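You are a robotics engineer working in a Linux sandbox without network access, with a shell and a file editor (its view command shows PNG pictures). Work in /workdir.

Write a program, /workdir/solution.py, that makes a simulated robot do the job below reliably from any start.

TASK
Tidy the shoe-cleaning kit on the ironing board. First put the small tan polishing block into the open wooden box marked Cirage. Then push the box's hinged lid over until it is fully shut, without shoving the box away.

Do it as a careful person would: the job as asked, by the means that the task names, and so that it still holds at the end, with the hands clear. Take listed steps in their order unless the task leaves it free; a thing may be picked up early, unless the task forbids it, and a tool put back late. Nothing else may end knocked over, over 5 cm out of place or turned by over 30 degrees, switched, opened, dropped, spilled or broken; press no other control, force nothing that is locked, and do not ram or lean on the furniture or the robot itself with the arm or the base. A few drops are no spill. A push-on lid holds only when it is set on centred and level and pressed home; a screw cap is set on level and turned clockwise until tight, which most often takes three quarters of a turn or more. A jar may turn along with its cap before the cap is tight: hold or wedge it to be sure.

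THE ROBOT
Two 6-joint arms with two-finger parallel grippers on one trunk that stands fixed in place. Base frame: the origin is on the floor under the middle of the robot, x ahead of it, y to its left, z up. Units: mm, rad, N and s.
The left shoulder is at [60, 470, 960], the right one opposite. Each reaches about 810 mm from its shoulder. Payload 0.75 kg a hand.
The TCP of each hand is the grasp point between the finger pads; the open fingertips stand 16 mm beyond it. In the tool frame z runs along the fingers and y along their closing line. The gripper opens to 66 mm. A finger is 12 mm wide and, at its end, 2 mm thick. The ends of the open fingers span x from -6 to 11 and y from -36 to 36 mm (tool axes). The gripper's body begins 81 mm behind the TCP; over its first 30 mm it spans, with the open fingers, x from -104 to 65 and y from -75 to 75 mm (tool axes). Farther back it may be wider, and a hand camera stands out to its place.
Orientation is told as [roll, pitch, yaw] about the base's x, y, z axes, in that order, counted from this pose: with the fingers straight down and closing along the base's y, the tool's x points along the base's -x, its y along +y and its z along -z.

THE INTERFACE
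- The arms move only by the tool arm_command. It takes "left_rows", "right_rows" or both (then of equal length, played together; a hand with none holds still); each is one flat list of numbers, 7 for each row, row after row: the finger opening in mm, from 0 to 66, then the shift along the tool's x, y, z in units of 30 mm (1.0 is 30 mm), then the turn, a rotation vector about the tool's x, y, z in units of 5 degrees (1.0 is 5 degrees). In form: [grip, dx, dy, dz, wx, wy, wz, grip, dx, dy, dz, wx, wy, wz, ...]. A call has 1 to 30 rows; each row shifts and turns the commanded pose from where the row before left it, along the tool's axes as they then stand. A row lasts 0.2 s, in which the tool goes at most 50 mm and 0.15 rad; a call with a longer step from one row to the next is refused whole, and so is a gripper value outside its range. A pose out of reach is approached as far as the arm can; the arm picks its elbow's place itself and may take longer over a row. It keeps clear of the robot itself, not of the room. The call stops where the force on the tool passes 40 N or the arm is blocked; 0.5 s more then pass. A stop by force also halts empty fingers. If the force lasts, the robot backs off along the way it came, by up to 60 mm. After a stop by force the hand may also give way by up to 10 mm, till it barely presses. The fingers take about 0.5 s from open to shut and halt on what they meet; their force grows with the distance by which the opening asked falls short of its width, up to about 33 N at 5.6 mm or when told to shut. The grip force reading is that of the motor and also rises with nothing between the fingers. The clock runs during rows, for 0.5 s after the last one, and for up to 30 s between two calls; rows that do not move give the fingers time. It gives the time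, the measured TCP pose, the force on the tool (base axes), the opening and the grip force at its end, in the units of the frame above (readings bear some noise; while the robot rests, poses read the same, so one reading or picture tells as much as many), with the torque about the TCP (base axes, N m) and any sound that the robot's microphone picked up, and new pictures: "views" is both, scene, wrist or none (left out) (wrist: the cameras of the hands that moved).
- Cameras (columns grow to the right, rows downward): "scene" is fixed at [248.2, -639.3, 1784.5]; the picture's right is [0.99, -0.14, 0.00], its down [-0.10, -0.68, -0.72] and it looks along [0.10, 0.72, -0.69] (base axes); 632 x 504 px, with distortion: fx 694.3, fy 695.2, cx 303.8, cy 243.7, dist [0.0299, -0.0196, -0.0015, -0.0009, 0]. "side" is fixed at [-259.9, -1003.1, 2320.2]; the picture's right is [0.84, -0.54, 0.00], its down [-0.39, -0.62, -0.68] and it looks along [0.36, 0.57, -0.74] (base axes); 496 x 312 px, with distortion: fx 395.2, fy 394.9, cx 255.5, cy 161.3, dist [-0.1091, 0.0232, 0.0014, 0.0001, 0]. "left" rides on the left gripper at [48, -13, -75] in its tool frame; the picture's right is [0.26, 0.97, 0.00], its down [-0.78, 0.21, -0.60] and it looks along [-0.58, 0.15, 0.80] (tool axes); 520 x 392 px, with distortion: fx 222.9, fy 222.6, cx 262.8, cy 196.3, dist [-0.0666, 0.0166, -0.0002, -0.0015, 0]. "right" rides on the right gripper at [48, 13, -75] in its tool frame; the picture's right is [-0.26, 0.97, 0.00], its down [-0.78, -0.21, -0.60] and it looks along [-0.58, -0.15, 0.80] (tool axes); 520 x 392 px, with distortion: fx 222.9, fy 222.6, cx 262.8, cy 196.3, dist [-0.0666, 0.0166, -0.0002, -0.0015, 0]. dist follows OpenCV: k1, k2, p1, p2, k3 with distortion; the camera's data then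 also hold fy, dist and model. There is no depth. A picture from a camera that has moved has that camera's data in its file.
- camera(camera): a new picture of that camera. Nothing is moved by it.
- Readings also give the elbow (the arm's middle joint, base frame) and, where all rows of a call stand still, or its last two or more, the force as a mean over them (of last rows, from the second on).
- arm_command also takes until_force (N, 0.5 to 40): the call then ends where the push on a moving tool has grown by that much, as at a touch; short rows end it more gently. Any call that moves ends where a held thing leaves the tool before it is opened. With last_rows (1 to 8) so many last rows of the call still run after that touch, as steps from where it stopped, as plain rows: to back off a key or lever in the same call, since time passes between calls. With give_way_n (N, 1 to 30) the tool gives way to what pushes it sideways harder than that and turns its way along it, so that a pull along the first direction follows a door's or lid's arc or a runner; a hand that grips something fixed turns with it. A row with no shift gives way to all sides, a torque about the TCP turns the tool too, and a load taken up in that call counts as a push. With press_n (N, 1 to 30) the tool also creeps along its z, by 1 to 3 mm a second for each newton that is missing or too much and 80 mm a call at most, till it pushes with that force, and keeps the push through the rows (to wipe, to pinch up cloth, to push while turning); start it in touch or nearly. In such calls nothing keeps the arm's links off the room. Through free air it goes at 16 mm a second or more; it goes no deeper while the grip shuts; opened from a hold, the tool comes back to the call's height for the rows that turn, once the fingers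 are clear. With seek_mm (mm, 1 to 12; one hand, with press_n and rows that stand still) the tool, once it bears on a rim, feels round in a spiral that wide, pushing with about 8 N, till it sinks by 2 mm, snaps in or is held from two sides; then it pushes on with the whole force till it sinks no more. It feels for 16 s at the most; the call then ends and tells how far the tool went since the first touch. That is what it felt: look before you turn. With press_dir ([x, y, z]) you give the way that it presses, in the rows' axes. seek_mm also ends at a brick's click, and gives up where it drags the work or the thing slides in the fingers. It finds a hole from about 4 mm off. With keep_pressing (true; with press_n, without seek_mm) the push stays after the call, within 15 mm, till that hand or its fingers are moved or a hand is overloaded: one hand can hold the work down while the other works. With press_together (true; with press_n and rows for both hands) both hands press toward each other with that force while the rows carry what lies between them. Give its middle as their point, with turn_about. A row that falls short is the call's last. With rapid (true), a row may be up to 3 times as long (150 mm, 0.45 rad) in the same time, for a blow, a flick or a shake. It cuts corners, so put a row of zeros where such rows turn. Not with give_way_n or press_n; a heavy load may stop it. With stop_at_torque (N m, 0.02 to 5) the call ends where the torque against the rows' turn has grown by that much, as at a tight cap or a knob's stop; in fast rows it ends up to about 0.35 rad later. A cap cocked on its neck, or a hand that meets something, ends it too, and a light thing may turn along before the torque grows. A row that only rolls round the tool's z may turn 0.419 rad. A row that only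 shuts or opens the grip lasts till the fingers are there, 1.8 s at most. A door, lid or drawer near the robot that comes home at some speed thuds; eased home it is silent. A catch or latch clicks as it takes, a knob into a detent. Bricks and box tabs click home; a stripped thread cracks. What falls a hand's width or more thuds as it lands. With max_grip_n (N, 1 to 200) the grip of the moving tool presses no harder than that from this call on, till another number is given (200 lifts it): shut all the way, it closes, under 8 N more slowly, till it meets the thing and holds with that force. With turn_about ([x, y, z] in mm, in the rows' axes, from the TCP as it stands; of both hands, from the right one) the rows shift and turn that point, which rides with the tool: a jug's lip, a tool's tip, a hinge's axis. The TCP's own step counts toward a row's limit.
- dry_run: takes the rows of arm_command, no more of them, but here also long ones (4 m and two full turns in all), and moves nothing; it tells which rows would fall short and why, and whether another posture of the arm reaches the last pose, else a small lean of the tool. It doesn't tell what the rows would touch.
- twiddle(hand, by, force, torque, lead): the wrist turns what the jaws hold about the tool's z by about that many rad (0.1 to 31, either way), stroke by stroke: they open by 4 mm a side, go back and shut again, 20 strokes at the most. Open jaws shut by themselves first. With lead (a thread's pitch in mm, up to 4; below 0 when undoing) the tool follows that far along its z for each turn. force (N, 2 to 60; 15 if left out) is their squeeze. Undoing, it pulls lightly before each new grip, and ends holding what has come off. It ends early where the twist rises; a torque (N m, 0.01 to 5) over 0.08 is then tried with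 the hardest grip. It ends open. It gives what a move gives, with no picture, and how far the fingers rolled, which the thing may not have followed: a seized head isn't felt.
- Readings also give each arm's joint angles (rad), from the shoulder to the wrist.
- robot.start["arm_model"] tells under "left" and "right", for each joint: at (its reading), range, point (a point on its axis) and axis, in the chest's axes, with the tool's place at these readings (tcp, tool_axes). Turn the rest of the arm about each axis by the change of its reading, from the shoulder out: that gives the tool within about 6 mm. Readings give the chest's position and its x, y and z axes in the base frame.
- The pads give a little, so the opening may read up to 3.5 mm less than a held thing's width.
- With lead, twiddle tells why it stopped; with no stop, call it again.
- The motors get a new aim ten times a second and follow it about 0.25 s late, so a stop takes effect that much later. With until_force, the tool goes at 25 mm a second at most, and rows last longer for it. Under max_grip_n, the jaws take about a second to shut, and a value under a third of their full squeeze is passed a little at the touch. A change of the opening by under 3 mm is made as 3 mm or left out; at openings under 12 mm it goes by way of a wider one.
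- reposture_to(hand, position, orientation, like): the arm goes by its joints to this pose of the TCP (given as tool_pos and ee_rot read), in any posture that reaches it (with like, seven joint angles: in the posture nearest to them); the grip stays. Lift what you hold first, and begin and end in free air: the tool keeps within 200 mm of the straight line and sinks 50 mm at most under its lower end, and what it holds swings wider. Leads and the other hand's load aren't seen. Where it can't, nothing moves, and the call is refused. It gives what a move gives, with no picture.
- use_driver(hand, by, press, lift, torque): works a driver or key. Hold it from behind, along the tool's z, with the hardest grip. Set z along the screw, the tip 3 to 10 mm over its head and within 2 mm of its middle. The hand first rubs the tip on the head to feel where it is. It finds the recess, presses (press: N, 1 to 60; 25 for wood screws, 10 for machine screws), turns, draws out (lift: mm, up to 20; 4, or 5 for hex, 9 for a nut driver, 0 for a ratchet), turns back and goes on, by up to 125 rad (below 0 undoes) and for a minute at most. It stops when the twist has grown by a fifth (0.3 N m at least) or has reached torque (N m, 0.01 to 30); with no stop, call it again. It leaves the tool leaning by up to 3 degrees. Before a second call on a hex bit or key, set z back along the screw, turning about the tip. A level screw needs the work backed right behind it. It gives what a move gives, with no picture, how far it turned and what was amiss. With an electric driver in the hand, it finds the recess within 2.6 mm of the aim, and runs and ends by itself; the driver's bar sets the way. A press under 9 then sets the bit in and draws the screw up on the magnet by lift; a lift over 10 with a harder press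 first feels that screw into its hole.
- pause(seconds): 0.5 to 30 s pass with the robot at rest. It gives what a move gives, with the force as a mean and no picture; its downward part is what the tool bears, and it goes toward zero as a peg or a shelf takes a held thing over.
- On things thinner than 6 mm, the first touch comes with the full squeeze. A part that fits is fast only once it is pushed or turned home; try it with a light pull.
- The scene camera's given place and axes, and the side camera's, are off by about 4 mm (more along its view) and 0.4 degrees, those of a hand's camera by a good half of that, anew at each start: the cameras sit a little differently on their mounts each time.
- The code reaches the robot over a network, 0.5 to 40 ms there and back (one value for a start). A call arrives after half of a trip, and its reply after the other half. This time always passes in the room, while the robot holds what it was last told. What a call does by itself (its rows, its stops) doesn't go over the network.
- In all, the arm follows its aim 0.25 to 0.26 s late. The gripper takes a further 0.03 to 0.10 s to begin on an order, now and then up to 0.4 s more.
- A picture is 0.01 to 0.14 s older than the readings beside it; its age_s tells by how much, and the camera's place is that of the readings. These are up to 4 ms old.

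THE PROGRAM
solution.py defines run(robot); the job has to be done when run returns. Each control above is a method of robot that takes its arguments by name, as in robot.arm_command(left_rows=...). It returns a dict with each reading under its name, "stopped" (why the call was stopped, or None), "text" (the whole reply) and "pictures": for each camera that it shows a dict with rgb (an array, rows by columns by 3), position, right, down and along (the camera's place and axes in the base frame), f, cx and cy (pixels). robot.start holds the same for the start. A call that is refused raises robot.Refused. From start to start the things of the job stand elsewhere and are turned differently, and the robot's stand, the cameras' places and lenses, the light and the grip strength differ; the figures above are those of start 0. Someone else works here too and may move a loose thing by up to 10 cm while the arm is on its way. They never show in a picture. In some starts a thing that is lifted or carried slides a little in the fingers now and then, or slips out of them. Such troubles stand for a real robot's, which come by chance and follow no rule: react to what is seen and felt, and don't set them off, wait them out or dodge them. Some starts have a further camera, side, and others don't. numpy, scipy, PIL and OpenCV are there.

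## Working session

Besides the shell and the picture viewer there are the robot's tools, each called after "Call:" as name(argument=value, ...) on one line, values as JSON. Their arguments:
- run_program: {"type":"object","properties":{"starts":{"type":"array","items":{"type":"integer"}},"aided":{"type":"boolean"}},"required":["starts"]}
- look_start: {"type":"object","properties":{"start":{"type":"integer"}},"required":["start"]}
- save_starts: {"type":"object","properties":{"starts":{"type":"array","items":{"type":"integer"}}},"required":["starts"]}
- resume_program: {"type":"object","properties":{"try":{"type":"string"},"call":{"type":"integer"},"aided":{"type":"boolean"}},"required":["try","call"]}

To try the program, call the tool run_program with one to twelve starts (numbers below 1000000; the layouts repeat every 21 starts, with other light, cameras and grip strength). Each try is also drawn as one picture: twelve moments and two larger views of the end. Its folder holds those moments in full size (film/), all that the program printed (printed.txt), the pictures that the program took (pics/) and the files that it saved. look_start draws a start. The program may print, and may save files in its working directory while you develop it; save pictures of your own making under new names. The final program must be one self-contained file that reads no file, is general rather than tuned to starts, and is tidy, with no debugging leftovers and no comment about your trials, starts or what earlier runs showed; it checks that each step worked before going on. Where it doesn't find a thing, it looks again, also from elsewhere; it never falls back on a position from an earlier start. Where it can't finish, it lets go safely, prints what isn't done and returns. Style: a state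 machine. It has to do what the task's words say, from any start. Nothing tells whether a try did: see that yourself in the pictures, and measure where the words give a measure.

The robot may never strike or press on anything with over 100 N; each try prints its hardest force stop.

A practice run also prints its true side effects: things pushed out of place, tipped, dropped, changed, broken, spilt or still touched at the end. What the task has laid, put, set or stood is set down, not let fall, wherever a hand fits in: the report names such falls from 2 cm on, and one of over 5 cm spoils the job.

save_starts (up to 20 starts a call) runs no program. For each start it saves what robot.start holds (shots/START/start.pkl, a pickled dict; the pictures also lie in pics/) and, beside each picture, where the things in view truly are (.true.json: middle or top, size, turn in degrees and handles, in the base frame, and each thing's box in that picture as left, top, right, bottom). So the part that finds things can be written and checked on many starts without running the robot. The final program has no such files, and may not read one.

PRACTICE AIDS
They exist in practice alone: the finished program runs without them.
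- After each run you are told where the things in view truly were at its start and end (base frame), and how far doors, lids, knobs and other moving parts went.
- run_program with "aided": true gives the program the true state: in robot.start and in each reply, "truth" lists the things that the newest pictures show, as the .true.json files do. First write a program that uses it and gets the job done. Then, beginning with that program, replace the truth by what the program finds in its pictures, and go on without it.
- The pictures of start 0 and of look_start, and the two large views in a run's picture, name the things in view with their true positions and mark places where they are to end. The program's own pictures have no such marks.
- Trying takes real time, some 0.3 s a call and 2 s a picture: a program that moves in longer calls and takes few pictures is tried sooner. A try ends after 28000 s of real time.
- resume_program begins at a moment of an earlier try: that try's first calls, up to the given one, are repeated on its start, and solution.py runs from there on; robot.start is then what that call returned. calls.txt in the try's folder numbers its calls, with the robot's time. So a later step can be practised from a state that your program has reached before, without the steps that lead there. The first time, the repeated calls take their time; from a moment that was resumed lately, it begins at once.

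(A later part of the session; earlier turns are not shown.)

```bash
cd /workdir/dev; cat src/c_find.py src/d_kin.py
```

```text
# ---------------------------------------------------------------------------- finding the things

BEVEL = 0.6             # rounded edges make the box look this much smaller
BOX_LOOK = Body("tan", [BOX_BODY], 6, [part.grown(-BEVEL) for part in BOX_WALLS + [BOX_FLOOR]],
                BOX_BODY.grown(-BEVEL).edges() + Cuboid(BOX_INSIDE.pose, BOX_INSIDE.half + BEVEL * np.array([1, 1, -1])).edges())
LID_LOOK = Body("tan", [LID, LID_TAB], 6)
BLOCK_LOOK = Body("tan", [Cuboid.between((-39, -24.5, -7), (39, 24.5, 13))], 4)
FELT_UP_LOOK = Body("beige", [Cuboid.between((-39, -24.5, -16), (39, 24.5, 13))], 4)
BOARD_LOOK = Body("pale", [BOARD], 12, edges=[
    (np.array([-190.0, -650, z]), np.array([-190.0, -50, z])) for z in (0, -30)] + [
    (np.array([-145.0, 0, z]), np.array([145.0, 0, z])) for z in (0, -30)])
CABINET_LOOK = Body("green", [Cuboid.between((CABINET_FRONT, -900, CABINET_LOW), (300, CABINET_END, 560))], 12, edges=[
    (np.array([CABINET_FRONT, CABINET_END, CABINET_LOW]), np.array(end, float))
    for end in ((CABINET_FRONT, -800, CABINET_LOW), (CABINET_FRONT, CABINET_END, 540), (280, CABINET_END, CABINET_LOW))])


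def room_parts(room):
    return [(BOARD_LOOK, standing(room)), (CABINET_LOOK, standing(room))]


def box_parts(box, lid):
    return [(BOX_LOOK, standing(box)), (LID_LOOK, standing(box) @ lid_frame(lid))]


def block_parts(pose):
    return [(FELT_UP_LOOK if pose[2, 2] < -0.5 else BLOCK_LOOK, pose)]


def evidence(picture, colour, others=()):
    """For each pixel: above zero where it has the colour, below where not, zero where nothing is known."""
    return (2 * picture.layers[colour] - 1) * picture.seen * (1 - picture.silhouette(others, picture.pose()))


def probe(pictures, colour, points, poses, others=()):
    """For each pose, the sum of the evidence at these points."""
    total = np.zeros(len(poses))
    for picture in pictures:
        layer = cv2.GaussianBlur(evidence(picture, colour, others), (0, 0), 2)
        for first in range(0, len(poses), 10000):
            pixels = picture.project(apply(poses[first:first + 10000], points), picture.pose())
            total[first:first + 10000] += picture.read(layer, pixels).sum(axis=1)
    return total


def coverage(pictures, candidates, others):
    """For each list of parts, the area of their colour less the other area within their silhouettes, in square mm."""
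    total = np.zeros(len(candidates))
    for picture in pictures:
        pose, layer = picture.pose(), evidence(picture, candidates[0][0][0].colour, others)
        for index, parts in enumerate(candidates):
            depth = max(np.linalg.norm(parts[0][1][:3, 3] - pose[:3, 3]), 60)
            total[index] += layer[picture.silhouette(parts, pose) > 0].sum() * depth ** 2 / picture.focal.prod()
    return total


def distinct(places, scores, count, gap, turned):
    """The best places that differ from each other by a gap or a turn."""
    kept = []
    for place in places[np.argsort(-scores)]:
        if all(np.linalg.norm(place[:2] - other[:2]) > gap or np.cos(place[2] - other[2]) < np.cos(turned)
               for other in kept):
            kept.append(place)
            if len(kept) == count:
                break
    return kept


def find_room(pictures):
    """Searches for the board's near edge and end, and the cabinet's lower edge, end and knobs; then fits them."""
    lengthwise, crosswise = np.arange(-600, -30, 45), np.arange(-160, 0, 25)
    below, beside = np.arange(-600, 140, 60), np.arange(CABINET_LOW + 20, 560, 25)
    probes = [("pale", 1, np.vstack([grid([-172], lengthwise, [0]), grid(crosswise, [-20, -60], [0])])),
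              ("pale", -1, np.vstack([grid([-225], lengthwise, [-15]), grid(crosswise, [45, 85], [-10])])),
              ("green", 1, np.vstack([grid([CABINET_FRONT], below, [CABINET_LOW + 25]),
                                      grid([CABINET_FRONT], [CABINET_END - 25], beside)])),
              ("green", -1, np.vstack([grid([CABINET_FRONT], below, [CABINET_LOW - 20]),
                                       grid([CABINET_FRONT], [CABINET_END + 25], beside)])),
              ("tan", 2, KNOBS)]

    def best_of(places, count):
        poses = standing(places)
        scores = sum(weight * probe(pictures, colour, points, poses) for colour, weight, points in probes)
        return distinct(places, scores, count, 50, rad(4))

    coarse = best_of(grid(np.arange(150, 750, 20), np.arange(-500, 650, 25), rad(np.arange(-90, 91, 4))), 12)
    around = grid(np.arange(-18, 19, 6), np.arange(-24, 25, 6), rad(np.arange(-3, 3.1, 1)))
    place, = best_of(np.vstack([place + around for place in coarse]), 1)
    return fit(pictures, room_parts, place, (6, 6, 0.02), rounds=(8, 6, 5, 4, 3))


def board_places(room, inset, step, degrees):
    """Places all over the board, in the base frame."""
    places = grid(np.arange(inset - 190, 191 - inset, step), np.arange(-inset, -750, -step), rad(np.arange(0, 360, degrees)))
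    return np.c_[apply(standing(room), places * (1, 1, 0))[:, :2], places[:, 2]]


def fit_box(pictures, place, lid, spread, others):
    return fit(pictures, lambda values: box_parts(values[:3], values[3]), np.r_[place, lid], spread, others)


def find_box(pictures, places, lid, others):
    """Searches these places for the box with its lid at about this angle."""
    points = np.vstack([grid((-75, 0, 75), (-48, 48), (15, 88)),
                        apply(lid_frame(lid), grid((-75, 0, 75), (-108, -60), [4]))])
    places = places[np.argsort(-probe(pictures, "tan", points, standing(places), others))[:600]]
    scores = coverage(pictures, [box_parts(place, lid) for place in places], others)
    return max((fit_box(pictures, place, lid, (15, 15, 0.2, 0.05), others)
                for place in distinct(places, scores, 5, 30, rad(25))), key=Fit.score)


def slid(pose, values):
    """The pose after a shift and a turn (x, y, yaw) on the level."""
    return nudged(pose, np.r_[values[:2], 0, 0, 0, values[2]])


def lying_block(place, posture):
    """The block's pose on the board; posture turns it onto one of its faces."""
    return standing(place) @ frame(posture, (0, 0, np.abs(posture[2]) @ BLOCK_HALF))


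def find_block(pictures, room, others, posture):
    """Searches the board for the block in this posture; others are the parts that may hide it."""
    def parts_at(place):
        return block_parts(lying_block(place, posture))

    (look, lying), = parts_at(np.zeros(3))
    points = apply(lying, grid((-30, 0, 30), (-16, 16), [4])) - (0, 0, BOARD_TOP)
    places = board_places(room, 5, 8, 15)
    places = places[np.argsort(-probe(pictures, look.colour, points, standing(places), others))[:400]]
    scores = coverage(pictures, [parts_at(place) for place in places], others)
    fits = [fit(pictures, parts_at, place, (10, 10, 0.3), others, FROM_NEAR)
            for place in distinct(places, scores, 5, 25, rad(25))]
    return max(fits, key=Fit.score)


def flat_blocks(reach_x, reach_y, level):
    """Poses, in the box's frame, of the block lying flat at this level."""
    places = grid(np.arange(-reach_x, reach_x + 1, 3), np.arange(-reach_y, reach_y + 1, 3), rad(np.arange(0, 180, 6)))
    return frame(turn(places[:, 2:] * Z), places * (X + Y) + (level + BLOCK_HALF[2]) * Z)


def top_clarity(picture, blocks, seen):
    """For each pose of the block, how clearly (up to 1) its top stands out as tan, or against tan as brighter."""
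    def outline(grown):
        x, y, z = BLOCK_HALF + (grown, grown, -2)
        points = np.vstack([grid(np.linspace(-30, 30, 7), (-y, y), [z]), grid((-x, x), np.linspace(-16, 16, 5), [z])])
        pixels = picture.project(apply(blocks, points), picture.pose())
        return [picture.read(layer, pixels) for layer in (picture.layers["light"], picture.layers["tan"], seen)]

    (light, tan, clear), (outer_light, outer_tan, outer_clear) = outline(-6), outline(3)
    steps = np.maximum(np.tanh((light - outer_light) / 0.25), np.where(outer_tan < 0.5, tan - outer_tan, -1))
    return np.mean(steps * (np.minimum(clear, outer_clear) > 0.99), axis=1)


def block_shows_in_box(picture, box, lid):
    """How clearly (up to 1) the block shows on the box's floor."""
    blocks = flat_blocks(58, 28, BOX_WALL)
    blocks = blocks[np.all(BOX_INSIDE.beyond(apply(blocks, grid((-36, 36), (-21, 21), [0])))[1] < 0, axis=(1, 2))]
    pose, rim = picture.pose(), Cuboid(shifted(z=BOX_HEIGHT), BOX_INSIDE.half * (X + Y))
    opening = picture.silhouette([(Body("tan", [rim.grown(0.1)], 6), standing(box))], pose)
    seen = picture.seen * opening * (1 - picture.silhouette(box_parts(box, lid)[1:], pose))
    return top_clarity(picture, standing(box) @ blocks, seen).max()


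def find_block_on_rim(pictures, box):
    """The pose of the block if two pictures show it lying on the box's rim, else None."""
    blocks = flat_blocks(93, 63, BOX_HEIGHT)
    x, y = blocks[:, :2, 3].T
    blocks = standing(box) @ blocks[(y < 35) & ((np.abs(x) > 50) | (y < -25))]
    clarity = np.sort([top_clarity(picture, blocks, picture.seen) for picture in pictures], axis=0)[-2:].mean(axis=0)
    return blocks[clarity.argmax()] if clarity.max() > 0.65 else None


# ---------------------------------------------------------------------------- the arm's model

FINGER_TIP = 16.0       # how far the fingertips stand beyond the TCP
GRIP_OPEN, GRIP_RELEASE, GRIP_SHUT = 66.0, 62.0, 0.0
FINGER = [(1, 1, 13, 3)] + [(x * side + 1, y, z, radius) for side in (-1, 1) for x, y, z, radius in (
    (3.5, 1, 13.5, 2.5), (5, 3, 5, 4), (7, 6, -5, 5), (9, 9, -17, 7), (13, 13, -31, 10),
    (17, 18, -50, 11), (17, 8, -51, 9), (14, 17, -66, 10))]
FINGER_SPHERES = 2 * len(FINGER)
BLOCK_SPHERES = np.array([(x, y, z, 7) for x in np.linspace(-33, 33, 5) for y in (-18, 0, 18) for z in (-9, 9)
                          if abs(x) > 30 or y], float)


def hand_spheres(opening, camera_y):
    """Spheres (x, y, z, radius) that fill the gripper, in the tool frame; the fingers' come first."""
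    spheres = [(x, side * (y + opening / 2), z, radius) for x, y, z, radius in FINGER for side in (-1, 1)]
    spheres += [(x, y, -83, 12) for x in (-11, 9) for y in np.linspace(-54, 54, 7)]
    spheres += [(x, y, z, 7) for x in (-15, -2, 11) for y in (-70, 70) for z in (-78, -92)]
    spheres += [(-2, y, -98, 13) for y in (-50, 50)]
    spheres += [(x, y, -92, 11) for x in (-26, 21) for y in (-30, -10, 10, 30)]
    spheres += [(-18, 0, -110, 23), (2, 0, -112, 21), (-52, 0, -121, 15)]
    spheres += [(x, y, z, 17) for x, z in ((-99, -111), (-78, -120)) for y in (-9, 9)]
    spheres += [(54, camera_y, -80, 12), (38, camera_y, -82, 6)]
    return np.array(spheres, float)


class ArmModel:
    """Kinematics of one arm and the spheres that stand for its links."""

    def __init__(self, start, side):
        model = start["arm_model"][side]
        self.joints = [i for i, axis in enumerate(model["axis"]) if np.any(axis)]
        chest = frame(np.array(start["chest axes"]).T, start["chest position"])
        self.rest = np.array(model["at"])[self.joints]
        self.limits = np.array(model["range"])[self.joints] + (0.13, -0.13)
        self.points = apply(chest, np.array(model["point"])[self.joints])
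        self.axes = unit(np.array(model["axis"])[self.joints] @ chest[:3, :3].T)
        self.rest_tool = chest @ frame(Rotation.from_matrix(np.array(model["tool_axes"]).T).as_matrix(), model["tcp"])
        self.crosses = np.array([np.cross(np.eye(3), axis) for axis in self.axes])
        self.shoulder, elbow, wrist = self.points[[1, 2, 4]]
        self.upper, self.fore = np.linalg.norm(elbow - self.shoulder), np.linalg.norm(wrist - elbow)
        self.hand_length = np.linalg.norm(self.rest_tool[:3, 3] - wrist)
        self.camera = apply(inverse(self.rest_tool), [start["pictures"][side]["position"]])[0]
        self.link_spheres = self._link_spheres()

    def _link_spheres(self):
        """(link, centre at rest, radius) for the upper arm, the forearm and the wrist."""
        shoulder, elbow, wrist = self.points[[1, 2, 4]]
        back, along = unit(elbow - wrist), self.rest_tool[:3, 2]
        outward = unit(-back + along * (back @ along))
        spheres = [(1, shoulder + part * (elbow - shoulder), 45) for part in (0.3, 0.55, 0.8)]
        for side in (-1, 1):
            spheres += [(2, wrist + reach * back + side * wide * self.axes[2], radius) for reach, wide, radius in (
                (110, 8, 20), (140, 8, 17), (170, 8, 17), (200, 8, 17), (230, 16, 22), (265, 32, 26), (300, 32, 30))]
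            spheres += [(3, wrist + reach * back + side * 19 * self.axes[4], 23) for reach in (3, 28, 53, 78)]
            spheres += [(4, wrist + reach * along + side * 20 * self.axes[4], 18) for reach in (28, 54)]
        spheres += [(4, wrist + 50 * along + 18 * outward, 24)]
        return spheres

    def body(self, opening, held=None):
        """(links, centres at rest, radii) of the spheres of the hand, the arm and the block, if held at this pose."""
        def on_hand(spheres, pose):
            return [(5, centre, radius) for centre, radius in zip(apply(pose, spheres[:, :3]), spheres[:, 3])]

        spheres = on_hand(hand_spheres(opening, self.camera[1]), self.rest_tool) + self.link_spheres
        if held is not None:
            spheres += on_hand(BLOCK_SPHERES, self.rest_tool @ held)
        return tuple(map(np.array, zip(*spheres)))

    def spheres(self, q, opening):
        """Rows of (x, y, z, radius) for all spheres in one posture."""
        links, centres, radii = self.body(opening)
        return np.c_[apply(self.links(q)[0, links], centres[:, None])[:, 0], radii]

    def links(self, q):
        """How each link has moved from its rest pose: n x 6 x 4 x 4 for n postures."""
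        change = (np.atleast_2d(q) - self.rest)[..., None, None]
        turns = np.eye(3) + np.sin(change) * self.crosses + (1 - np.cos(change)) * (self.crosses @ self.crosses)
        moves = frame(turns, self.points - (turns @ self.points[..., None])[..., 0])
        for joint in range(1, 6):
            moves[:, joint] = moves[:, joint - 1] @ moves[:, joint]
        return moves

    def tool(self, q):
        poses = self.links(q)[:, 5] @ self.rest_tool
        return poses if np.ndim(q) == 2 else poses[0]

    def hinges(self, links):
        """Each joint's axis and a point on it."""
        turns = links[..., :3, :3]
        return (turns @ self.axes[..., None])[..., 0], (turns @ self.points[..., None])[..., 0] + links[..., :3, 3]

    def solve(self, poses):
        """Postures (elbow up, wrist bent as at rest) for tool poses, and how far each is out of range."""
        def angle_about(axis, start, end):
            dot = lambda a, b: np.sum(a * b, axis=-1)
            return np.arctan2(dot(axis, np.cross(start, end)), dot(start, end) - dot(axis, start) * dot(axis, end))

        def align(joint, at_rest, wanted):
            moved = self.links(q)[:, joint, :3, :3]
            q[:, joint] += angle_about(moved @ self.axes[joint], moved @ at_rest, wanted)

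        q = np.tile(self.rest, (len(poses), 1))
        wrist = poses[:, :3, 3] - self.hand_length * poses[:, :3, 2] - self.shoulder
        span = np.linalg.norm(wrist, axis=1, keepdims=True)
        cosine = (span ** 2 + self.upper ** 2 - self.fore ** 2) / (2 * span * self.upper)
        line = wrist / span
        elbow = self.upper * (np.clip(cosine, -1, 1) * line
                              + np.sqrt(np.clip(1 - cosine ** 2, 0, 1)) * unit((0, 0, 1) - line * line[:, 2:]))
        align(0, self.points[4] - self.shoulder, wrist)
        align(1, self.points[2] - self.shoulder, elbow)
        align(2, self.points[4] - self.points[2], wrist - elbow)
        align(3, self.rest_tool[:3, 2], poses[:, :3, 2])
        align(4, self.rest_tool[:3, 2], poses[:, :3, 2])
        align(5, self.rest_tool[:3, 0], poses[:, :3, 0])
        q[:, [3, 5]] = (q[:, [3, 5]] + np.pi) % (2 * np.pi) - np.pi
        low, high = self.bounds()
        return q, np.abs(q - np.clip(q, low, high)).sum(axis=1) + 10 * np.maximum(cosine[:, 0] - 1, 0)

    def bounds(self):
        """Joint ranges that keep the elbow and the wrist bent, away from their singular postures."""
        low, high = self.limits.T.copy()
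        low[2] = max(low[2], 0.45)
        low[4] = 0.3
        low[3], high[3] = -2.2, 2.2
        return low, high
```

```bash
cd /workdir/dev; cat src/e_plan.py
```

```text
# ---------------------------------------------------------------------------- paths

JOINT_SWEEP = np.array([450.0, 450, 380, 130, 200, 90])     # mm that the hand travels per radian
DOWN = np.diag([-1.0, 1, -1])                               # the tool's axes with the fingers straight down
UNREACHED = 1e4
STRAINED_ELBOW = 0.9        # with the elbow straighter than this, the joints' friction reads as a large force

Obstacle = namedtuple("Obstacle", "cuboid margin")
Fence = namedtuple("Fence", "cuboid margin")                # an obstacle for the held block alone


def travel(q):
    """The length of each step of a path (or of many paths), in mm."""
    return np.linalg.norm(np.diff(q, axis=-2) * JOINT_SWEEP, axis=-1)


def resampled(path, count):
    done = np.r_[0, np.cumsum(travel(path) + 1e-9)]
    return np.array([np.interp(np.linspace(0, done[-1], count), done, joint) for joint in path.T]).T


def pinch(gap):
    """The cost of a gap, given in margins: it grows steeply as the gap closes."""
    return np.exp(1 - np.maximum(gap, 0)) * (1 - np.minimum(gap, 0))


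def crowding_of(gaps):
    """The cost of each row of gaps, with a high price on the least one once it is under half a margin."""
    return pinch(gaps).sum(axis=1) + 100 * np.maximum(0.5 - gaps.min(axis=1), 0)


class Space:
    """One arm, with its hand in a given state, among obstacles."""

    def __init__(self, model, obstacles, opening, held=None):
        self.model, self.obstacles = model, obstacles
        self.links, self.rest, self.radii = model.body(opening, held)
        self.spared = np.zeros((len(obstacles), 1, len(self.radii)))
        self.spared[[isinstance(one, Fence) for one in obstacles], :, :-len(BLOCK_SPHERES)] = 1000

    def centres(self, q):
        moves = self.model.links(q)
        centres = np.empty((len(moves), len(self.rest), 3))
        for link in set(self.links):
            centres[:, self.links == link] = apply(moves[:, link], self.rest[self.links == link])
        return centres

    def gaps(self, centres):
        """Each sphere's gap to each obstacle, in that obstacle's margins."""
        return self.spared + [(cuboid.distances(centres) - self.radii) / margin for cuboid, margin in self.obstacles]

    def clearance(self, q):
        """For each posture, the least gap in mm."""
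        centres = self.centres(q)
        return np.min([cuboid.distances(centres) - self.radii for cuboid, _ in self.obstacles], axis=(0, 2))

    def crowding(self, q):
        gaps = (self.gaps(self.centres(part)) for part in np.array_split(q, 1 + len(q) // 300))
        return np.concatenate([crowding_of(np.moveaxis(gap, 1, 0).reshape(gap.shape[1], -1)) for gap in gaps])

    def rate(self, poses):
        """Postures for tool poses, and their costs: crowding, nearness to the joints' limits, and strain."""
        q, excess = self.model.solve(poses.reshape(-1, 4, 4))
        cost = UNREACHED * (1 + excess)
        low, high = self.model.bounds()
        reached = excess == 0
        if reached.any():
            slack = np.minimum(q - low, high - q)[reached]
            cost[reached] = np.minimum(self.crowding(q[reached]), UNREACHED / 2) + 3 * np.exp(-slack / 0.1).sum(axis=1)
            cost[reached] += 60 * np.maximum(STRAINED_ELBOW - q[reached, 2], 0) ** 2
        return q.reshape(poses.shape[:-2] + (6,)), cost.reshape(poses.shape[:-2])

    def _allowance(self, ends):
        """For each obstacle and sphere, how much of the margin the path's ends themselves already use up."""
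        return np.maximum(1 - self.gaps(self.centres(ends)).min(axis=1, keepdims=True), 0)

    def _slacks(self, q, allowance):
        """Each posture's least gap, in margins."""
        return np.concatenate([(self.gaps(self.centres(part)) + allowance).min(axis=(0, 2))
                               for part in np.array_split(q, 1 + len(q) // 300)])

    def slack(self, path, allowance):
        return self._slacks(resampled(path, 3 + int(travel(path).sum() / 5)), allowance).min()

    def _path_cost(self, path, allowance):
        """Length weighted by crowding, with a term that keeps the path even and smooth, and its gradient."""
        centres = self.centres(path)
        gaps = self.gaps(centres)
        intrusions = np.maximum(1.1 - gaps - allowance, 0)
        crowding, push = 1 + (pinch(gaps) + 40 * intrusions ** 2).sum(axis=(0, 2)), np.zeros_like(centres)
        for (cuboid, margin), gap, intrusion in zip(self.obstacles, gaps, intrusions):
            if gap.min() < 8:
                push -= cuboid.ways_out(centres) * (np.exp(1 - np.maximum(gap, 0)) + 80 * intrusion)[..., None] / margin
        axes, points = self.model.hinges(self.model.links(path))
        carried = np.float64(self.links >= np.arange(6)[:, None])
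        torques = np.sum(axes * (carried @ np.cross(centres, push) - np.cross(points, carried @ push)), axis=-1)

        steps = np.diff(path, axis=0) * JOINT_SWEEP
        lengths, bends = np.sqrt(np.sum(steps ** 2, axis=1) + 0.01), np.diff(steps, axis=0)
        means, stiffness = (crowding[1:] + crowding[:-1]) / 2, 0.05 * len(path)
        by_step = steps * (means / lengths)[:, None] - 2 * stiffness * np.diff(np.pad(bends, ((1, 1), (0, 0))), axis=0)
        gradient = (torques * np.convolve(lengths, (0.5, 0.5))[:, None]
                    - np.diff(np.pad(by_step, ((1, 1), (0, 0))), axis=0) * JOINT_SWEEP)
        return means @ lengths + stiffness * np.sum(bends ** 2), gradient

    def _bent(self, path, allowance, most):
        """The cheapest path that stays within so many mm of this one."""
        path = resampled(path, int(np.clip(travel(path).sum() / 14, 5, 50)))

        def cost(inner):
            path[1:-1] = inner.reshape(-1, 6) / JOINT_SWEEP
            value, gradient = self._path_cost(path, allowance)
            return value, (gradient[1:-1] / JOINT_SWEEP).ravel()

        low, high = (np.clip(bound, path - most / JOINT_SWEEP, path + most / JOINT_SWEEP) for bound in self.model.bounds())
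        start, low, high = ((q[1:-1] * JOINT_SWEEP).ravel() for q in (path, np.minimum(low, path), np.maximum(high, path)))
        cost(minimize(cost, start, jac=True, method="L-BFGS-B", bounds=list(zip(low, high)),
                      options={"maxiter": 50, "ftol": 1e-4}).x)
        return path

    def route(self, start, goal, rng, hint, least_slack):
        """A path that keeps the margins, or at least this share of them, else None. The hint is tried first."""
        ends = np.array([start, goal])
        allowance, best, best_slack = self._allowance(ends), None, least_slack
        for path in self._guesses(ends, allowance, rng, hint):
            slack = self.slack(path, allowance)
            for most in (8, 20, 30, 30, 30):
                bent = self._bent(path, allowance, most)
                bent_slack = self.slack(bent, allowance)
                if bent_slack < min(slack, 0.9):
                    break
                path, slack = bent, bent_slack
            if slack > 0.9:
                return path
            if slack > best_slack:
                best, best_slack = path, slack
        return best

    def _guesses(self, ends, allowance, rng, hint):
        if hint is not None:
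            yield hint + np.linspace(ends[0] - hint[0], ends[1] - hint[-1], len(hint))
        if travel(ends)[0] < 150 or self.slack(ends, allowance) > 1:
            yield ends
        for least_slack in (0.95, 0.65):
            path = self._explore(ends, allowance, least_slack, rng)
            if path is not None:
                yield self._shortened(path, allowance, least_slack)

    def _explore(self, ends, allowance, least_slack, rng, rays=40):
        """Grows a tree of clear, straight steps from each end; gives the path where they meet, or None."""
        trees, parents = [ends[:1], ends[1:]], [[0], [0]]
        for turn_of in np.arange(160) % 2:
            tree, other = trees[turn_of], trees[1 - turn_of]
            finder = cKDTree(tree * JOINT_SWEEP)
            meeting = np.argsort(finder.query(other * JOINT_SWEEP)[0] * rng.uniform(1, 2, len(other)))[:rays // 4]
            strays = rng.normal(0, rng.uniform(20, 160, (rays, 1)), (rays, 6)) / JOINT_SWEEP
            wandering = tree[rng.integers(len(tree), size=rays)] + strays
            aims = np.vstack([other[meeting], np.clip(wandering, *self.model.bounds())])
            lengths, sources = finder.query(aims * JOINT_SWEEP)
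            tips, done, going = tree[sources], np.zeros(len(aims)), np.arange(len(aims))
            while len(going):
                shares = np.minimum((done[going] + np.arange(5, 21, 5)[:, None]) / (lengths[going] + 1e-6), 1)[..., None]
                q = tree[sources[going]] * (1 - shares) + aims[going] * shares
                clear = np.all(self._slacks(q.reshape(-1, 6), allowance).reshape(4, -1) > least_slack, axis=0)
                going = going[clear]
                tips[going], done[going] = q[-1, clear], done[going] + 20
                going = going[done[going] < lengths[going]]
            for ray in np.flatnonzero(done[:len(meeting)] >= lengths[:len(meeting)]):
                halves = [branch(tree, parents[turn_of], sources[ray]), branch(other, parents[1 - turn_of], meeting[ray])]
                return np.vstack([halves[turn_of][::-1], halves[1 - turn_of]])
            trees[turn_of] = np.vstack([tree, tips[done > 0]])
            parents[turn_of] += list(sources[done > 0])
        return None

    def _shortened(self, path, allowance, least_slack):
        path, kept = np.vstack([np.linspace(*step, 2, endpoint=False) for step in zip(path, path[1:])] + [path[-1]]), [0]
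        while kept[-1] < len(path) - 1:
            kept.append(next((end for end in range(len(path) - 1, kept[-1] + 1, -2)
                              if self.slack(path[[kept[-1], end]], allowance) > least_slack), kept[-1] + 1))
        return path[kept]


def branch(tree, parents, node):
    """The postures from a node back to the tree's root."""
    nodes = [node]
    while nodes[-1]:
        nodes.append(parents[nodes[-1]])
    return tree[nodes]


def evolve(cost, low, high, rng, near=None, size=70, rounds=60):
    """The cheapest sample that differential evolution finds between the bounds, and its cost.

    With near, it searches only around that sample.
    """
    low, high = np.array(low, float), np.array(high, float)
    samples = rng.uniform(low, high, (20 * size, len(low)))
    if near is not None:
        samples, rounds = np.vstack([near, near + 0.05 * (samples[:size] - near)]), rounds // 4
    costs = cost(samples)
    samples, costs = samples[np.argsort(costs)[:size]], np.sort(costs)[:size]
    for _ in range(rounds):
        leaders = samples[rng.choice(np.argsort(costs)[:size // 5], size)]
        steps = leaders - samples + samples[rng.permutation(size)] - samples[rng.permutation(size)]
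        steps *= rng.uniform(0.4, 0.9, (size, 1)) * (rng.random(steps.shape) < 0.85)
        trials = np.clip(samples + steps, (samples + low) / 2, (samples + high) / 2)
        trial_costs = cost(trials)
        better = trial_costs < costs
        samples[better], costs[better] = trials[better], trial_costs[better]
    return samples[costs.argmin()], costs.min()
```

```bash
cd /workdir/dev; cat src/f_poses.py src/g_arm.py
```

```text
# ---------------------------------------------------------------------------- key poses

BOX_MARGIN, BLOCK_MARGIN, BOARD_MARGIN, FURNITURE_MARGIN = 5.0, 3.0, 4.0, 14.0
GRASP_DEPTH = 23.0      # how far the fingertips reach below the block's top
SIGHT = unit([-0.3, 0, 0.95])       # tool axes: the middle of the hand camera's clear view
QUARTER_TURNS = np.round(Rotation.create_group("O").as_matrix())


class Scene:
    """Where the things are, as far as is known.

    room and box are places (x, y, yaw), lid is an angle, block is its pose while it lies and held its pose in the
    hand while it is carried. What is not known is None. idle is the space that the resting arm takes.
    lifted tells that the block has been gripped at some time, stowed that it has been seen in the box.
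    """

    def __init__(self):
        self.room = self.box = self.block = self.held = self.idle = None
        self.lid, self.lifted, self.stowed = LID_OPEN, False, False

    def block_is_lost(self):
        return self.block is None and self.held is None and not self.stowed

    def furniture(self, wary=1.0):
        room = standing(self.room)
        found = [Obstacle(part.at(room), FURNITURE_MARGIN * wary ** 0.3) for part in FURNITURE]
        found += [Obstacle(part.at(room), BOARD_MARGIN * wary) for part in (BOARD, IRON_REST)]
        return found + [Obstacle(part, FURNITURE_MARGIN) for part in (ROBOT_TABLE, self.idle) if part is not None]

    def fence_sets(self):
        """Fences, the strictest set first, that keep a held block low and over the board."""
        *sides, above = (Fence(part.at(standing(self.room)), 10.0) for part in OFF_THE_BOARD + [HIGH_OVER_BOARD])
        return [] if self.held is None else [sides + [above], sides]

    def box_parts(self, wary=1.0, hollow=False, lid=True):
        if self.box is None:
            return [Obstacle(ANYWHERE_ON_BOARD.at(standing(self.room)), BOX_MARGIN)]
        parts = BOX_WALLS if hollow else [BOX_BODY]
        if lid:
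            parts = parts + [part.at(lid_frame(self.lid)) for part in (LID, LID_TAB)]
        return [Obstacle(part.at(standing(self.box)), BOX_MARGIN * wary) for part in parts]

    def loose_things(self, wary=1.0, hollow=False, block=True):
        found = self.box_parts(wary, hollow)
        if block and self.block is not None:
            found.append(Obstacle(Cuboid(self.block, BLOCK_HALF), BLOCK_MARGIN * wary))
        return found

    def obstacles(self, wary=1.0, hollow=False, block=True):
        return self.furniture(wary) + self.loose_things(wary, hollow, block)


def leaning(samples):
    """Rotations for rows of (yaw, lean about x, lean about y)."""
    return turn(samples[:, 1:2] * X + samples[:, 2:3] * Y) @ turn(samples[:, :1] * Z)


def squared(rotations):
    """The nearest rotations by whole quarter turns."""
    return QUARTER_TURNS[np.argmax(np.einsum("...ij,kij->...k", rotations, QUARTER_TURNS), axis=-1)]


def height_of(rotations):
    """How far the block's middle lies over its lowest point."""
    return np.abs(rotations[..., 2, :]) @ BLOCK_HALF


def sweep(q, other):
    return np.linalg.norm((q - other) * JOINT_SWEEP, axis=-1)


def choose_view(space, targets, screens, near, tried, rng):
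    """A posture, close to near, in which the hand camera sees the targets from a new side, and its cost.

    screens are the (body, pose) pairs that may hide targets; tried are the places it has looked from.
    """
    camera, middle = space.model.camera, targets.mean(axis=0)

    def rate(samples):
        rotations = leaning(samples) @ DOWN
        eyes = middle + samples[:, 4:6] @ (X, Y) - samples[:, 3:4] * (rotations @ SIGHT)
        poses = frame(rotations, eyes - rotations @ camera)
        q, cost = space.rate(poses)
        x, y, z = np.moveaxis(apply(inverse(poses), targets) - camera, -1, 0)
        outside = np.maximum(np.abs(np.arctan2(-x, z) - 0.3) - 0.22, 0) + np.maximum(np.abs(np.arctan2(y, z)) - 0.5, 0)
        unseen = hidden(np.tile(targets, (len(eyes), 1)), np.repeat(eyes, len(targets), axis=0), screens)
        cost += 60 * np.mean(outside + unseen.reshape(outside.shape), axis=1) + sweep(q, near) / 100
        cost += ((samples[:, 3] - 250) / 60) ** 2
        return q, cost + sum(30 * np.exp(-np.sum((eyes - eye) ** 2, axis=1) / 120 ** 2) for eye in tried)

    sample, cost = evolve(lambda samples: rate(samples)[1], (-np.pi, -1.1, -1.1, 180, -90, -90),
                          (np.pi, 1.1, 1.1, 480, 90, 90), rng, rounds=30)
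    return rate(sample[None])[0][0], cost


def grips(block):
    """The ways to take the block from above: the tool's axes in the block's frame, and the free length."""
    axis = np.abs(block[2, :3]).argmax()
    up = np.eye(3)[axis] * np.sign(block[2, axis])
    for closing in (Y, Z):
        if not closing @ up:
            for side in (-1, 1):
                axes = np.array([np.cross(side * closing, -up), side * closing, -up]).T
                yield axes, np.abs(axes[:, 0]) @ BLOCK_HALF


def held_poses(axes, samples):
    """The block's poses in the hand for rows of (shift along the block, pitch of the hand)."""
    top = np.abs(axes[:, 2]) @ BLOCK_HALF
    tips = samples[:, :1] * axes[:, 0] + (GRASP_DEPTH - top - 6 * np.abs(np.sin(samples[:, 1:2]))) * axes[:, 2]
    return inverse(frame(axes @ turn(samples[:, 1:2] * Y), tips) @ shifted(z=-FINGER_TIP))


class Placing:
    """Rates ways to lay the block into the box, with the fingers closing along the box's length.

    A sample is (x, y, yaw, lean x, lean y) of the block in the box's frame, the gap under it,
    and the shift and lean (x, y, lean x, lean y) of the hand where it enters over the rim.
    """

    LOW = np.array([-45, -25, -0.6, -0.6, -0.6, 1, -35, -30, -0.8, -0.8])
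    HIGH = np.array([45, 25, 0.6, 0.6, 0.6, 25, 35, 30, 0.8, 0.8])
    FACINGS = (np.pi / 2, -np.pi / 2)
    STAGES = np.array([0, 0.3, 0.55, 0.8, 1])[:, None, None]

    def __init__(self, model, scene, facing):
        self.model, self.box, self.facing = model, standing(scene.box), facing
        self.space = Space(model, scene.obstacles(hollow=True, block=False), GRIP_RELEASE)
        self.around = scene.box_parts(hollow=True)

    def poses(self, samples, held):
        """The tool's poses at the box's floor and over its rim, and how far the block's middle falls."""
        posture = DOWN @ squared(held[..., :3, :3])
        lying = leaning(samples[:, 2:5] + self.facing * X) @ posture
        fall = height_of(lying) + samples[:, 5] - height_of(posture)
        low = frame(lying, np.c_[samples[:, :2], BOX_WALL + height_of(lying) + samples[:, 5]])
        over = turn(samples[:, 8:9] * X + samples[:, 9:10] * Y) @ lying
        high = frame(over, np.c_[samples[:, :2] + samples[:, 6:8], BOX_HEIGHT + 18 + height_of(over)])
        return self.box @ low @ inverse(held), self.box @ high @ inverse(held), fall

    def rate(self, samples, held):
        """Postures at the box's floor and over its rim, and the costs."""
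        low, high, fall = self.poses(samples, held)
        (q_low, cost_low), (q_high, cost_high) = self.space.rate(low), self.space.rate(high)
        cost = cost_low + 0.4 * cost_high + (fall / 7) ** 2 + np.maximum(fall - 14, 0) * 4
        good = np.flatnonzero(cost < 1000)
        cost[cost >= 1000] += 1000
        if len(good):
            q = (q_low[good] + self.STAGES * (q_high - q_low)[good]).reshape(-1, 6)
            blocks = self.model.tool(q) @ np.tile(np.broadcast_to(held, low.shape)[good], (len(self.STAGES), 1, 1))
            centres = apply(blocks, BLOCK_SPHERES[:, :3])
            crowding = crowding_of(np.hstack([(cuboid.distances(centres) - BLOCK_SPHERES[:, 3]) / margin
                                              for cuboid, margin in self.around]))
            crowding[len(good):-len(good)] += self.space.crowding(q[len(good):-len(good)])
            cost[good] += 0.4 * np.minimum(crowding.reshape(-1, len(good)).sum(axis=0), 1000)
            cost[good] += sweep(q_high, q_low)[good] / 100
        return q_low, q_high, cost


Grasp = namedtuple("Grasp", "held tightness cost")
Laying = namedtuple("Laying", "facing sample low high cost")
Stroke = namedtuple("Stroke", "sample path cost")


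def cheapest(choices):
    return min(choices, key=lambda choice: choice.cost)


def persist(search, good_enough):
    """Repeats a search, which may get caught in a poor choice, while its result is within reach but dear."""
    best = search()
    for _ in range(3):
        if good_enough < best.cost < 1000:
            best = cheapest([best, search()])
    return best


def choose_grasp(model, scene, rng):
    """The block's pose in the hand that serves best both to take it and to lay it into the box."""
    space, options = Space(model, scene.obstacles(block=False), GRIP_OPEN), list(grips(scene.block))

    def choose(placing):
        def rate(samples):
            helds = np.array([held_poses(axes, samples[:, :2] * (length, 1)) for axes, length in options])
            q, costs = space.rate(scene.block @ inverse(helds))
            _, q_high, cost = placing.rate(samples[:, 2:], helds[0])
            costs = costs + sweep(q, q_high) / 150
            return (helds[costs.argmin(axis=0), np.arange(len(samples))],
                    costs.min(axis=0) + cost + 8 * samples[:, 0] ** 2 + 3 * samples[:, 1] ** 2)

        sample, cost = evolve(lambda samples: rate(samples)[1], np.r_[-0.45, -0.6, Placing.LOW],
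                              np.r_[0.45, 0.6, Placing.HIGH], rng)
        held = rate(sample[None])[0][0]
        return Grasp(held, space.rate(scene.block @ inverse(held))[1], cost)

    return persist(lambda: cheapest(choose(Placing(model, scene, facing)) for facing in Placing.FACINGS), 24)


def choose_laying(model, scene, rng, like=None):
    """How to lay the block, as it is held, into the box; with like, close to that earlier choice."""
    def choose(facing, near=None):
        placing = Placing(model, scene, facing)
        sample, cost = evolve(lambda samples: placing.rate(samples, scene.held)[2], Placing.LOW, Placing.HIGH, rng, near)
        low, high, _ = placing.rate(sample[None], scene.held)
        return Laying(facing, sample, low[0], high[0], cost)

    if like:
        return choose(like.facing, like.sample)
    return persist(lambda: cheapest(choose(facing) for facing in Placing.FACINGS), 18)


def choose_setting_down(model, scene, near, rng):
    """A posture that sets the held block down on a free part of the board close to near, and its cost."""
    space, room = Space(model, scene.obstacles(), GRIP_OPEN, scene.held), standing(scene.room)
    posture = DOWN @ squared(scene.held[:3, :3])

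    def rate(samples):
        blocks = room @ frame(turn(samples[:, 2:] * Z) @ posture, samples * (X + Y) + (height_of(posture) + 2) * Z)
        q, cost = space.rate(blocks @ inverse(scene.held))
        return q, cost + np.linalg.norm(blocks[:, :3, 3] - near, axis=1) / 10

    (x, y, _), (far_x, far_y, _) = WELL_ON_BOARD.corners()[[0, -1]]
    sample, cost = evolve(lambda samples: rate(samples)[1], (x, y, -np.pi), (far_x, far_y, np.pi), rng)
    return rate(sample[None])[0][0], cost


class Dragging:
    """Rates ways to drag the block, with the shut fingertips pressed on its top, to where the hand can grip it.

    A sample is the hand's (yaw, lean x, lean y), and the stroke's length and direction.
    """

    LOW, HIGH = (-np.pi, -0.95, -0.95, 30, -4), (np.pi, 0.95, 0.95, 160, 4)
    SHARES, HEIGHTS = np.array([(0, 25), (0, -20), (0.33, -20), (0.67, -20), (1, -20), (1, 30)]).T[..., None, None]
    TRAIL = 8.0         # the fingertips press this far behind the block's middle, so that it does not tip
    GOOD_ENOUGH = 30

    def __init__(self, model, scene):
        self.block, self.box = scene.block, BOX_BODY.at(standing(scene.box))
        self.board = WELL_ON_BOARD.at(standing(scene.room))
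        self.shut, self.open = (Space(model, scene.obstacles(block=False), grip) for grip in (GRIP_SHUT, GRIP_OPEN))
        self.helds = np.array([held_poses(axes, grid([0], (-0.25, 0.25))) for axes, _ in grips(scene.block)])

    def rate(self, samples):
        """Postures (stages x samples) and costs."""
        ways = turn(samples[:, 4:] * Z) @ X
        shifts = self.SHARES * samples[:, 3:4] * ways
        tips = self.block[:3, 3] + (height_of(self.block[:3, :3]) + self.HEIGHTS) * Z + shifts - self.TRAIL * ways
        q, cost = self.shut.rate(frame(leaning(samples) @ DOWN, tips) @ shifted(z=-FINGER_TIP))
        cost = cost.max(axis=0) + sweep(q[1:], q[:-1]).sum(axis=0) / 30
        cost += 300 * np.maximum(np.linalg.norm(samples[:, 1:3], axis=1) - 0.8, 0) ** 2

        blocks = frame(origin=shifts[1:-1]) @ self.block
        gaps = self.box.distances(apply(blocks, BLOCK_SPHERES[:, :3])).min(axis=-1) - BLOCK_SPHERES[0, 3]
        cost += 10 * np.maximum(np.minimum(gaps[0] + 4, 15) - gaps[1:].min(axis=0), 0)
        cost += 10 * np.maximum(self.board.distances(blocks[-1, :, :3, 3]), 0)
        gripping = self.open.rate(blocks[-1] @ inverse(self.helds)[:, :, None])[1]
        return q, cost + np.minimum(gripping.mean(axis=1).min(axis=0), UNREACHED)


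class Pushing:
    """Rates ways to push the lid over with one finger of the open hand on its outer face.

    A sample is the fingertip's place on the lid (along the hinge, from the hinge), the hand's (yaw, lean x, lean y)
    at the first touch, the share of the lid's turn that the hand follows, and by its sign the finger.
    """

    LOW, HIGH = (-78, 65, -np.pi, -1.6, -1.6, -0.3, -1), (78, 108, np.pi, 1.6, 1.6, 1, 1)
    RUN_UP, DRAW_BACK, GOOD_ENOUGH = 16.0, 45.0, 14

    def __init__(self, model, scene):
        self.box = standing(scene.box)
        self.space = Space(model, scene.furniture(wary=2) + scene.box_parts(wary=2, lid=False), GRIP_OPEN)
        self.fingers = hand_spheres(GRIP_OPEN, model.camera[1])[:FINGER_SPHERES]
        end = LID_FALLS - rad(17) if scene.lid > LID_FALLS else 0
        self.angles = np.r_[scene.lid, np.linspace(scene.lid, end, 5), end]

    def poses(self, samples, pushers):
        """The tool's poses (stages x samples), and how far the tip stands off the lid where a flank pushes it."""
        lids = self.box @ lid_frame(self.angles)[:, None]
        turned = turn(np.multiply.outer(self.angles[0] - self.angles, samples[:, 5:6]) * self.box[:3, 0])
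        rotations = np.swapaxes(lids[..., :3, :3], -1, -2) @ turned @ leaning(samples[:, 2:5]) @ DOWN
        local = frame(rotations, samples[:, :3] * (1, -1, 0)) @ frame(origin=-self.fingers[pushers.argmax(axis=1), :3])
        centres, radii = apply(local, self.fingers[:, :3]), self.fingers[:, 3]
        over = pushers & np.all(LID.beyond(centres)[1][..., :2] < radii[:, None], axis=-1)
        standoff = np.max(np.where(over, radii - centres[..., 2], 0), axis=-1)
        local[..., 2, 3] += LID_THICK + standoff
        local[0, :, 2, 3] += self.RUN_UP
        local[-1] = local[-1] @ shifted(z=-self.DRAW_BACK)
        return lids @ local, standoff

    def rate(self, samples):
        """Postures (stages x samples) and costs."""
        pushers = np.outer(samples[:, 6], self.fingers[:, 1]) >= 0
        poses, standoff = self.poses(samples, pushers)
        q, cost = self.space.rate(poses)
        cost = cost.max(axis=0) + cost.mean(axis=0) + sweep(q[1:], q[:-1]).sum(axis=0) / 100
        cost += (standoff.max(axis=0) / 10) ** 2 + 3 * (samples[:, 0] / 70) ** 4 + ((samples[:, 1] - 93) / 12) ** 2
        good = np.flatnonzero(cost < 1000)
        cost[cost >= 1000] += 1000
        for stage, angle in enumerate(self.angles if len(good) else []):
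            centres = self.space.centres(q[stage, good])
            gaps = self._lid_gaps(centres, angle)
            if stage:
                gaps[:, :FINGER_SPHERES] += 99 * pushers[good]
            cost[good] += 0.3 * crowding_of(gaps)
            for fallen in (0.7, 0.4) if angle < LID_FALLS + rad(10) else ():
                gaps = self._lid_gaps(centres, angle * fallen)
                cost[good] += 0.1 * crowding_of(gaps[:, FINGER_SPHERES:]) + 0.3 * (gaps.min(axis=1) < 1)
        return q, cost

    def _lid_gaps(self, centres, angle):
        lid = self.box @ lid_frame(angle)
        return (np.minimum(LID.at(lid).distances(centres), LID_TAB.at(lid).distances(centres)) - self.space.radii) / 6


def choose_stroke(strokes, near, rng, like=None):
    """The best stroke of a Dragging or a Pushing that starts close to the posture near; with like, that one anew."""
    def rate(samples):
        q, costs = strokes.rate(samples)
        return q, costs + sweep(q[0], near) / 200

    def choose():
        sample = like.sample if like else evolve(lambda samples: rate(samples)[1], strokes.LOW, strokes.HIGH, rng)[0]
        q, costs = rate(sample[None])
        return Stroke(sample, q[:, 0], costs[0])

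    return choose() if like else persist(choose, strokes.GOOD_ENOUGH)


# ---------------------------------------------------------------------------- moving an arm

JOINT_DOUBT = np.array([12, 12, 12, 45, 35, 50]) / 1000     # how far a joint may truly be from its reading
JOINT_DRIFT = np.array([6, 6, 9, 13, 13, 13]) / 1000        # how much of that may change over a long move

# A joint sags under its load and trails its command by its friction: rad, and rad per mm that the arm reaches out.
SAG, SAG_BY_REACH = np.array([0, 9.5, 0, 0, 0, 0]) / 1e3, np.array([0, -56, 0, 0, 0, 0]) / 1e6
FRICTION, FRICTION_BY_REACH = np.array([0.3, 6.5, 6.5, 2.8, 3.5, 3]) / 1e3, np.array([4.5, 26, 0, 0, 0, 0]) / 1e6


class Upset(Exception):
    """Something is not as planned."""


class Arm:
    """Moves one arm along paths of true postures; its camera's error is how far the joints are from their readings."""

    def __init__(self, robot, side):
        self.robot, self.side = robot, side
        self.model, self.camera = ArmModel(robot.start, side), Camera(JOINT_DOUBT)
        self._read(robot.start)
        self.aim, self.sag, self.grip = self.reading, SAG, GRIP_OPEN
        self.surveyed = False

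    def _read(self, reply):
        self.reading = np.array(reply[f"{self.side}_joint angles"])[self.model.joints]
        self.opening = reply[f"{self.side}_grip_width"]

    def posture(self):
        return self.reading + self.camera.error

    def pose(self):
        return self.model.tool(self.posture())

    def spheres(self):
        return self.model.spheres(self.posture(), self.opening)

    def steps(self, path):
        """How far the hand moves (mm, its turning counted in) and turns (rad) in each step of a path."""
        poses = self.model.tool(path)
        moves = inverse(poses[:-1]) @ poses[1:]
        turns = np.linalg.norm(turn_vector(moves[:, :3, :3]), axis=1)
        return np.linalg.norm(moves[:, :3, 3], axis=1) + 60 * turns, turns

    def distance(self, goal):
        return self.steps(np.array([self.posture(), goal]))[0][0]

    def set_grip(self, opening):
        self.grip = opening
        self._command(np.tile([opening, 0, 0, 0, 0, 0, 0], (4, 1)))

    def follow(self, path, paces, tolerance):
        """Goes along a finely divided path at these mm per row, then makes up for what it falls short."""
        self.camera.add_doubt(JOINT_DRIFT * np.clip(travel(path).sum() / 300, 0.25, 1))
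        self._play(path, paces)
        for _ in range(2):
            if tolerance < self.distance(path[-1]) < 25:
                self._play(np.linspace(self.posture(), path[-1], 8), 6)
        if self.distance(path[-1]) > 12 + tolerance:
            raise Upset("the arm falls short of its aim")

    def _play(self, path, paces):
        """Leads each joint by its sag and its friction, and learns from where it comes to rest."""
        readings = self.reading + path - path[0]
        reach = np.linalg.norm(self.model.tool(readings)[:, :2, 3] - self.model.shoulder[:2], axis=1, keepdims=True)
        sag, friction = self.sag + SAG_BY_REACH * reach, FRICTION + FRICTION_BY_REACH * reach
        headings = [np.clip((self.aim - self.reading - sag[0]) / friction[0], -1, 1)]
        for step in np.diff(path, axis=0):
            headings.append(np.clip(headings[-1] + step / 0.002, -1, 1))
        aims = np.vstack([self.aim, (readings + sag + friction * headings)[1:]])
        lengths, turns = self.steps(aims)
        clock = np.r_[0, np.cumsum(np.maximum(lengths / paces, turns / 0.11) + 1e-6)]
        ticks = np.linspace(0, clock[-1], int(clock[-1]) + 2)
        poses = self.model.tool(np.array([np.interp(ticks, clock, joint) for joint in aims.T]).T)
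        moves = inverse(poses[:-1]) @ poses[1:]
        rows = np.c_[np.full(len(moves), self.grip), moves[:, :3, 3] / 30, turn_vector(moves[:, :3, :3]) / rad(5)]
        self._command(np.vstack([rows, [self.grip, 0, 0, 0, 0, 0, 0]]))
        self.aim = aims[-1]
        self.sag = np.clip(self.sag + np.clip(0.6 * (readings[-1] - self.reading), -0.008, 0.008), SAG - 0.03, SAG + 0.03)

    def _command(self, rows):
        for first in range(0, len(rows), 30):
            reply = self.robot.arm_command(**{f"{self.side}_rows": np.float64(rows[first:first + 30]).ravel().tolist()})
            self._read(reply)
            if reply["stopped"]:
                self.aim, self.sag = self.reading, SAG
                raise Upset(f"the arm stopped: {reply['stopped']}")
```

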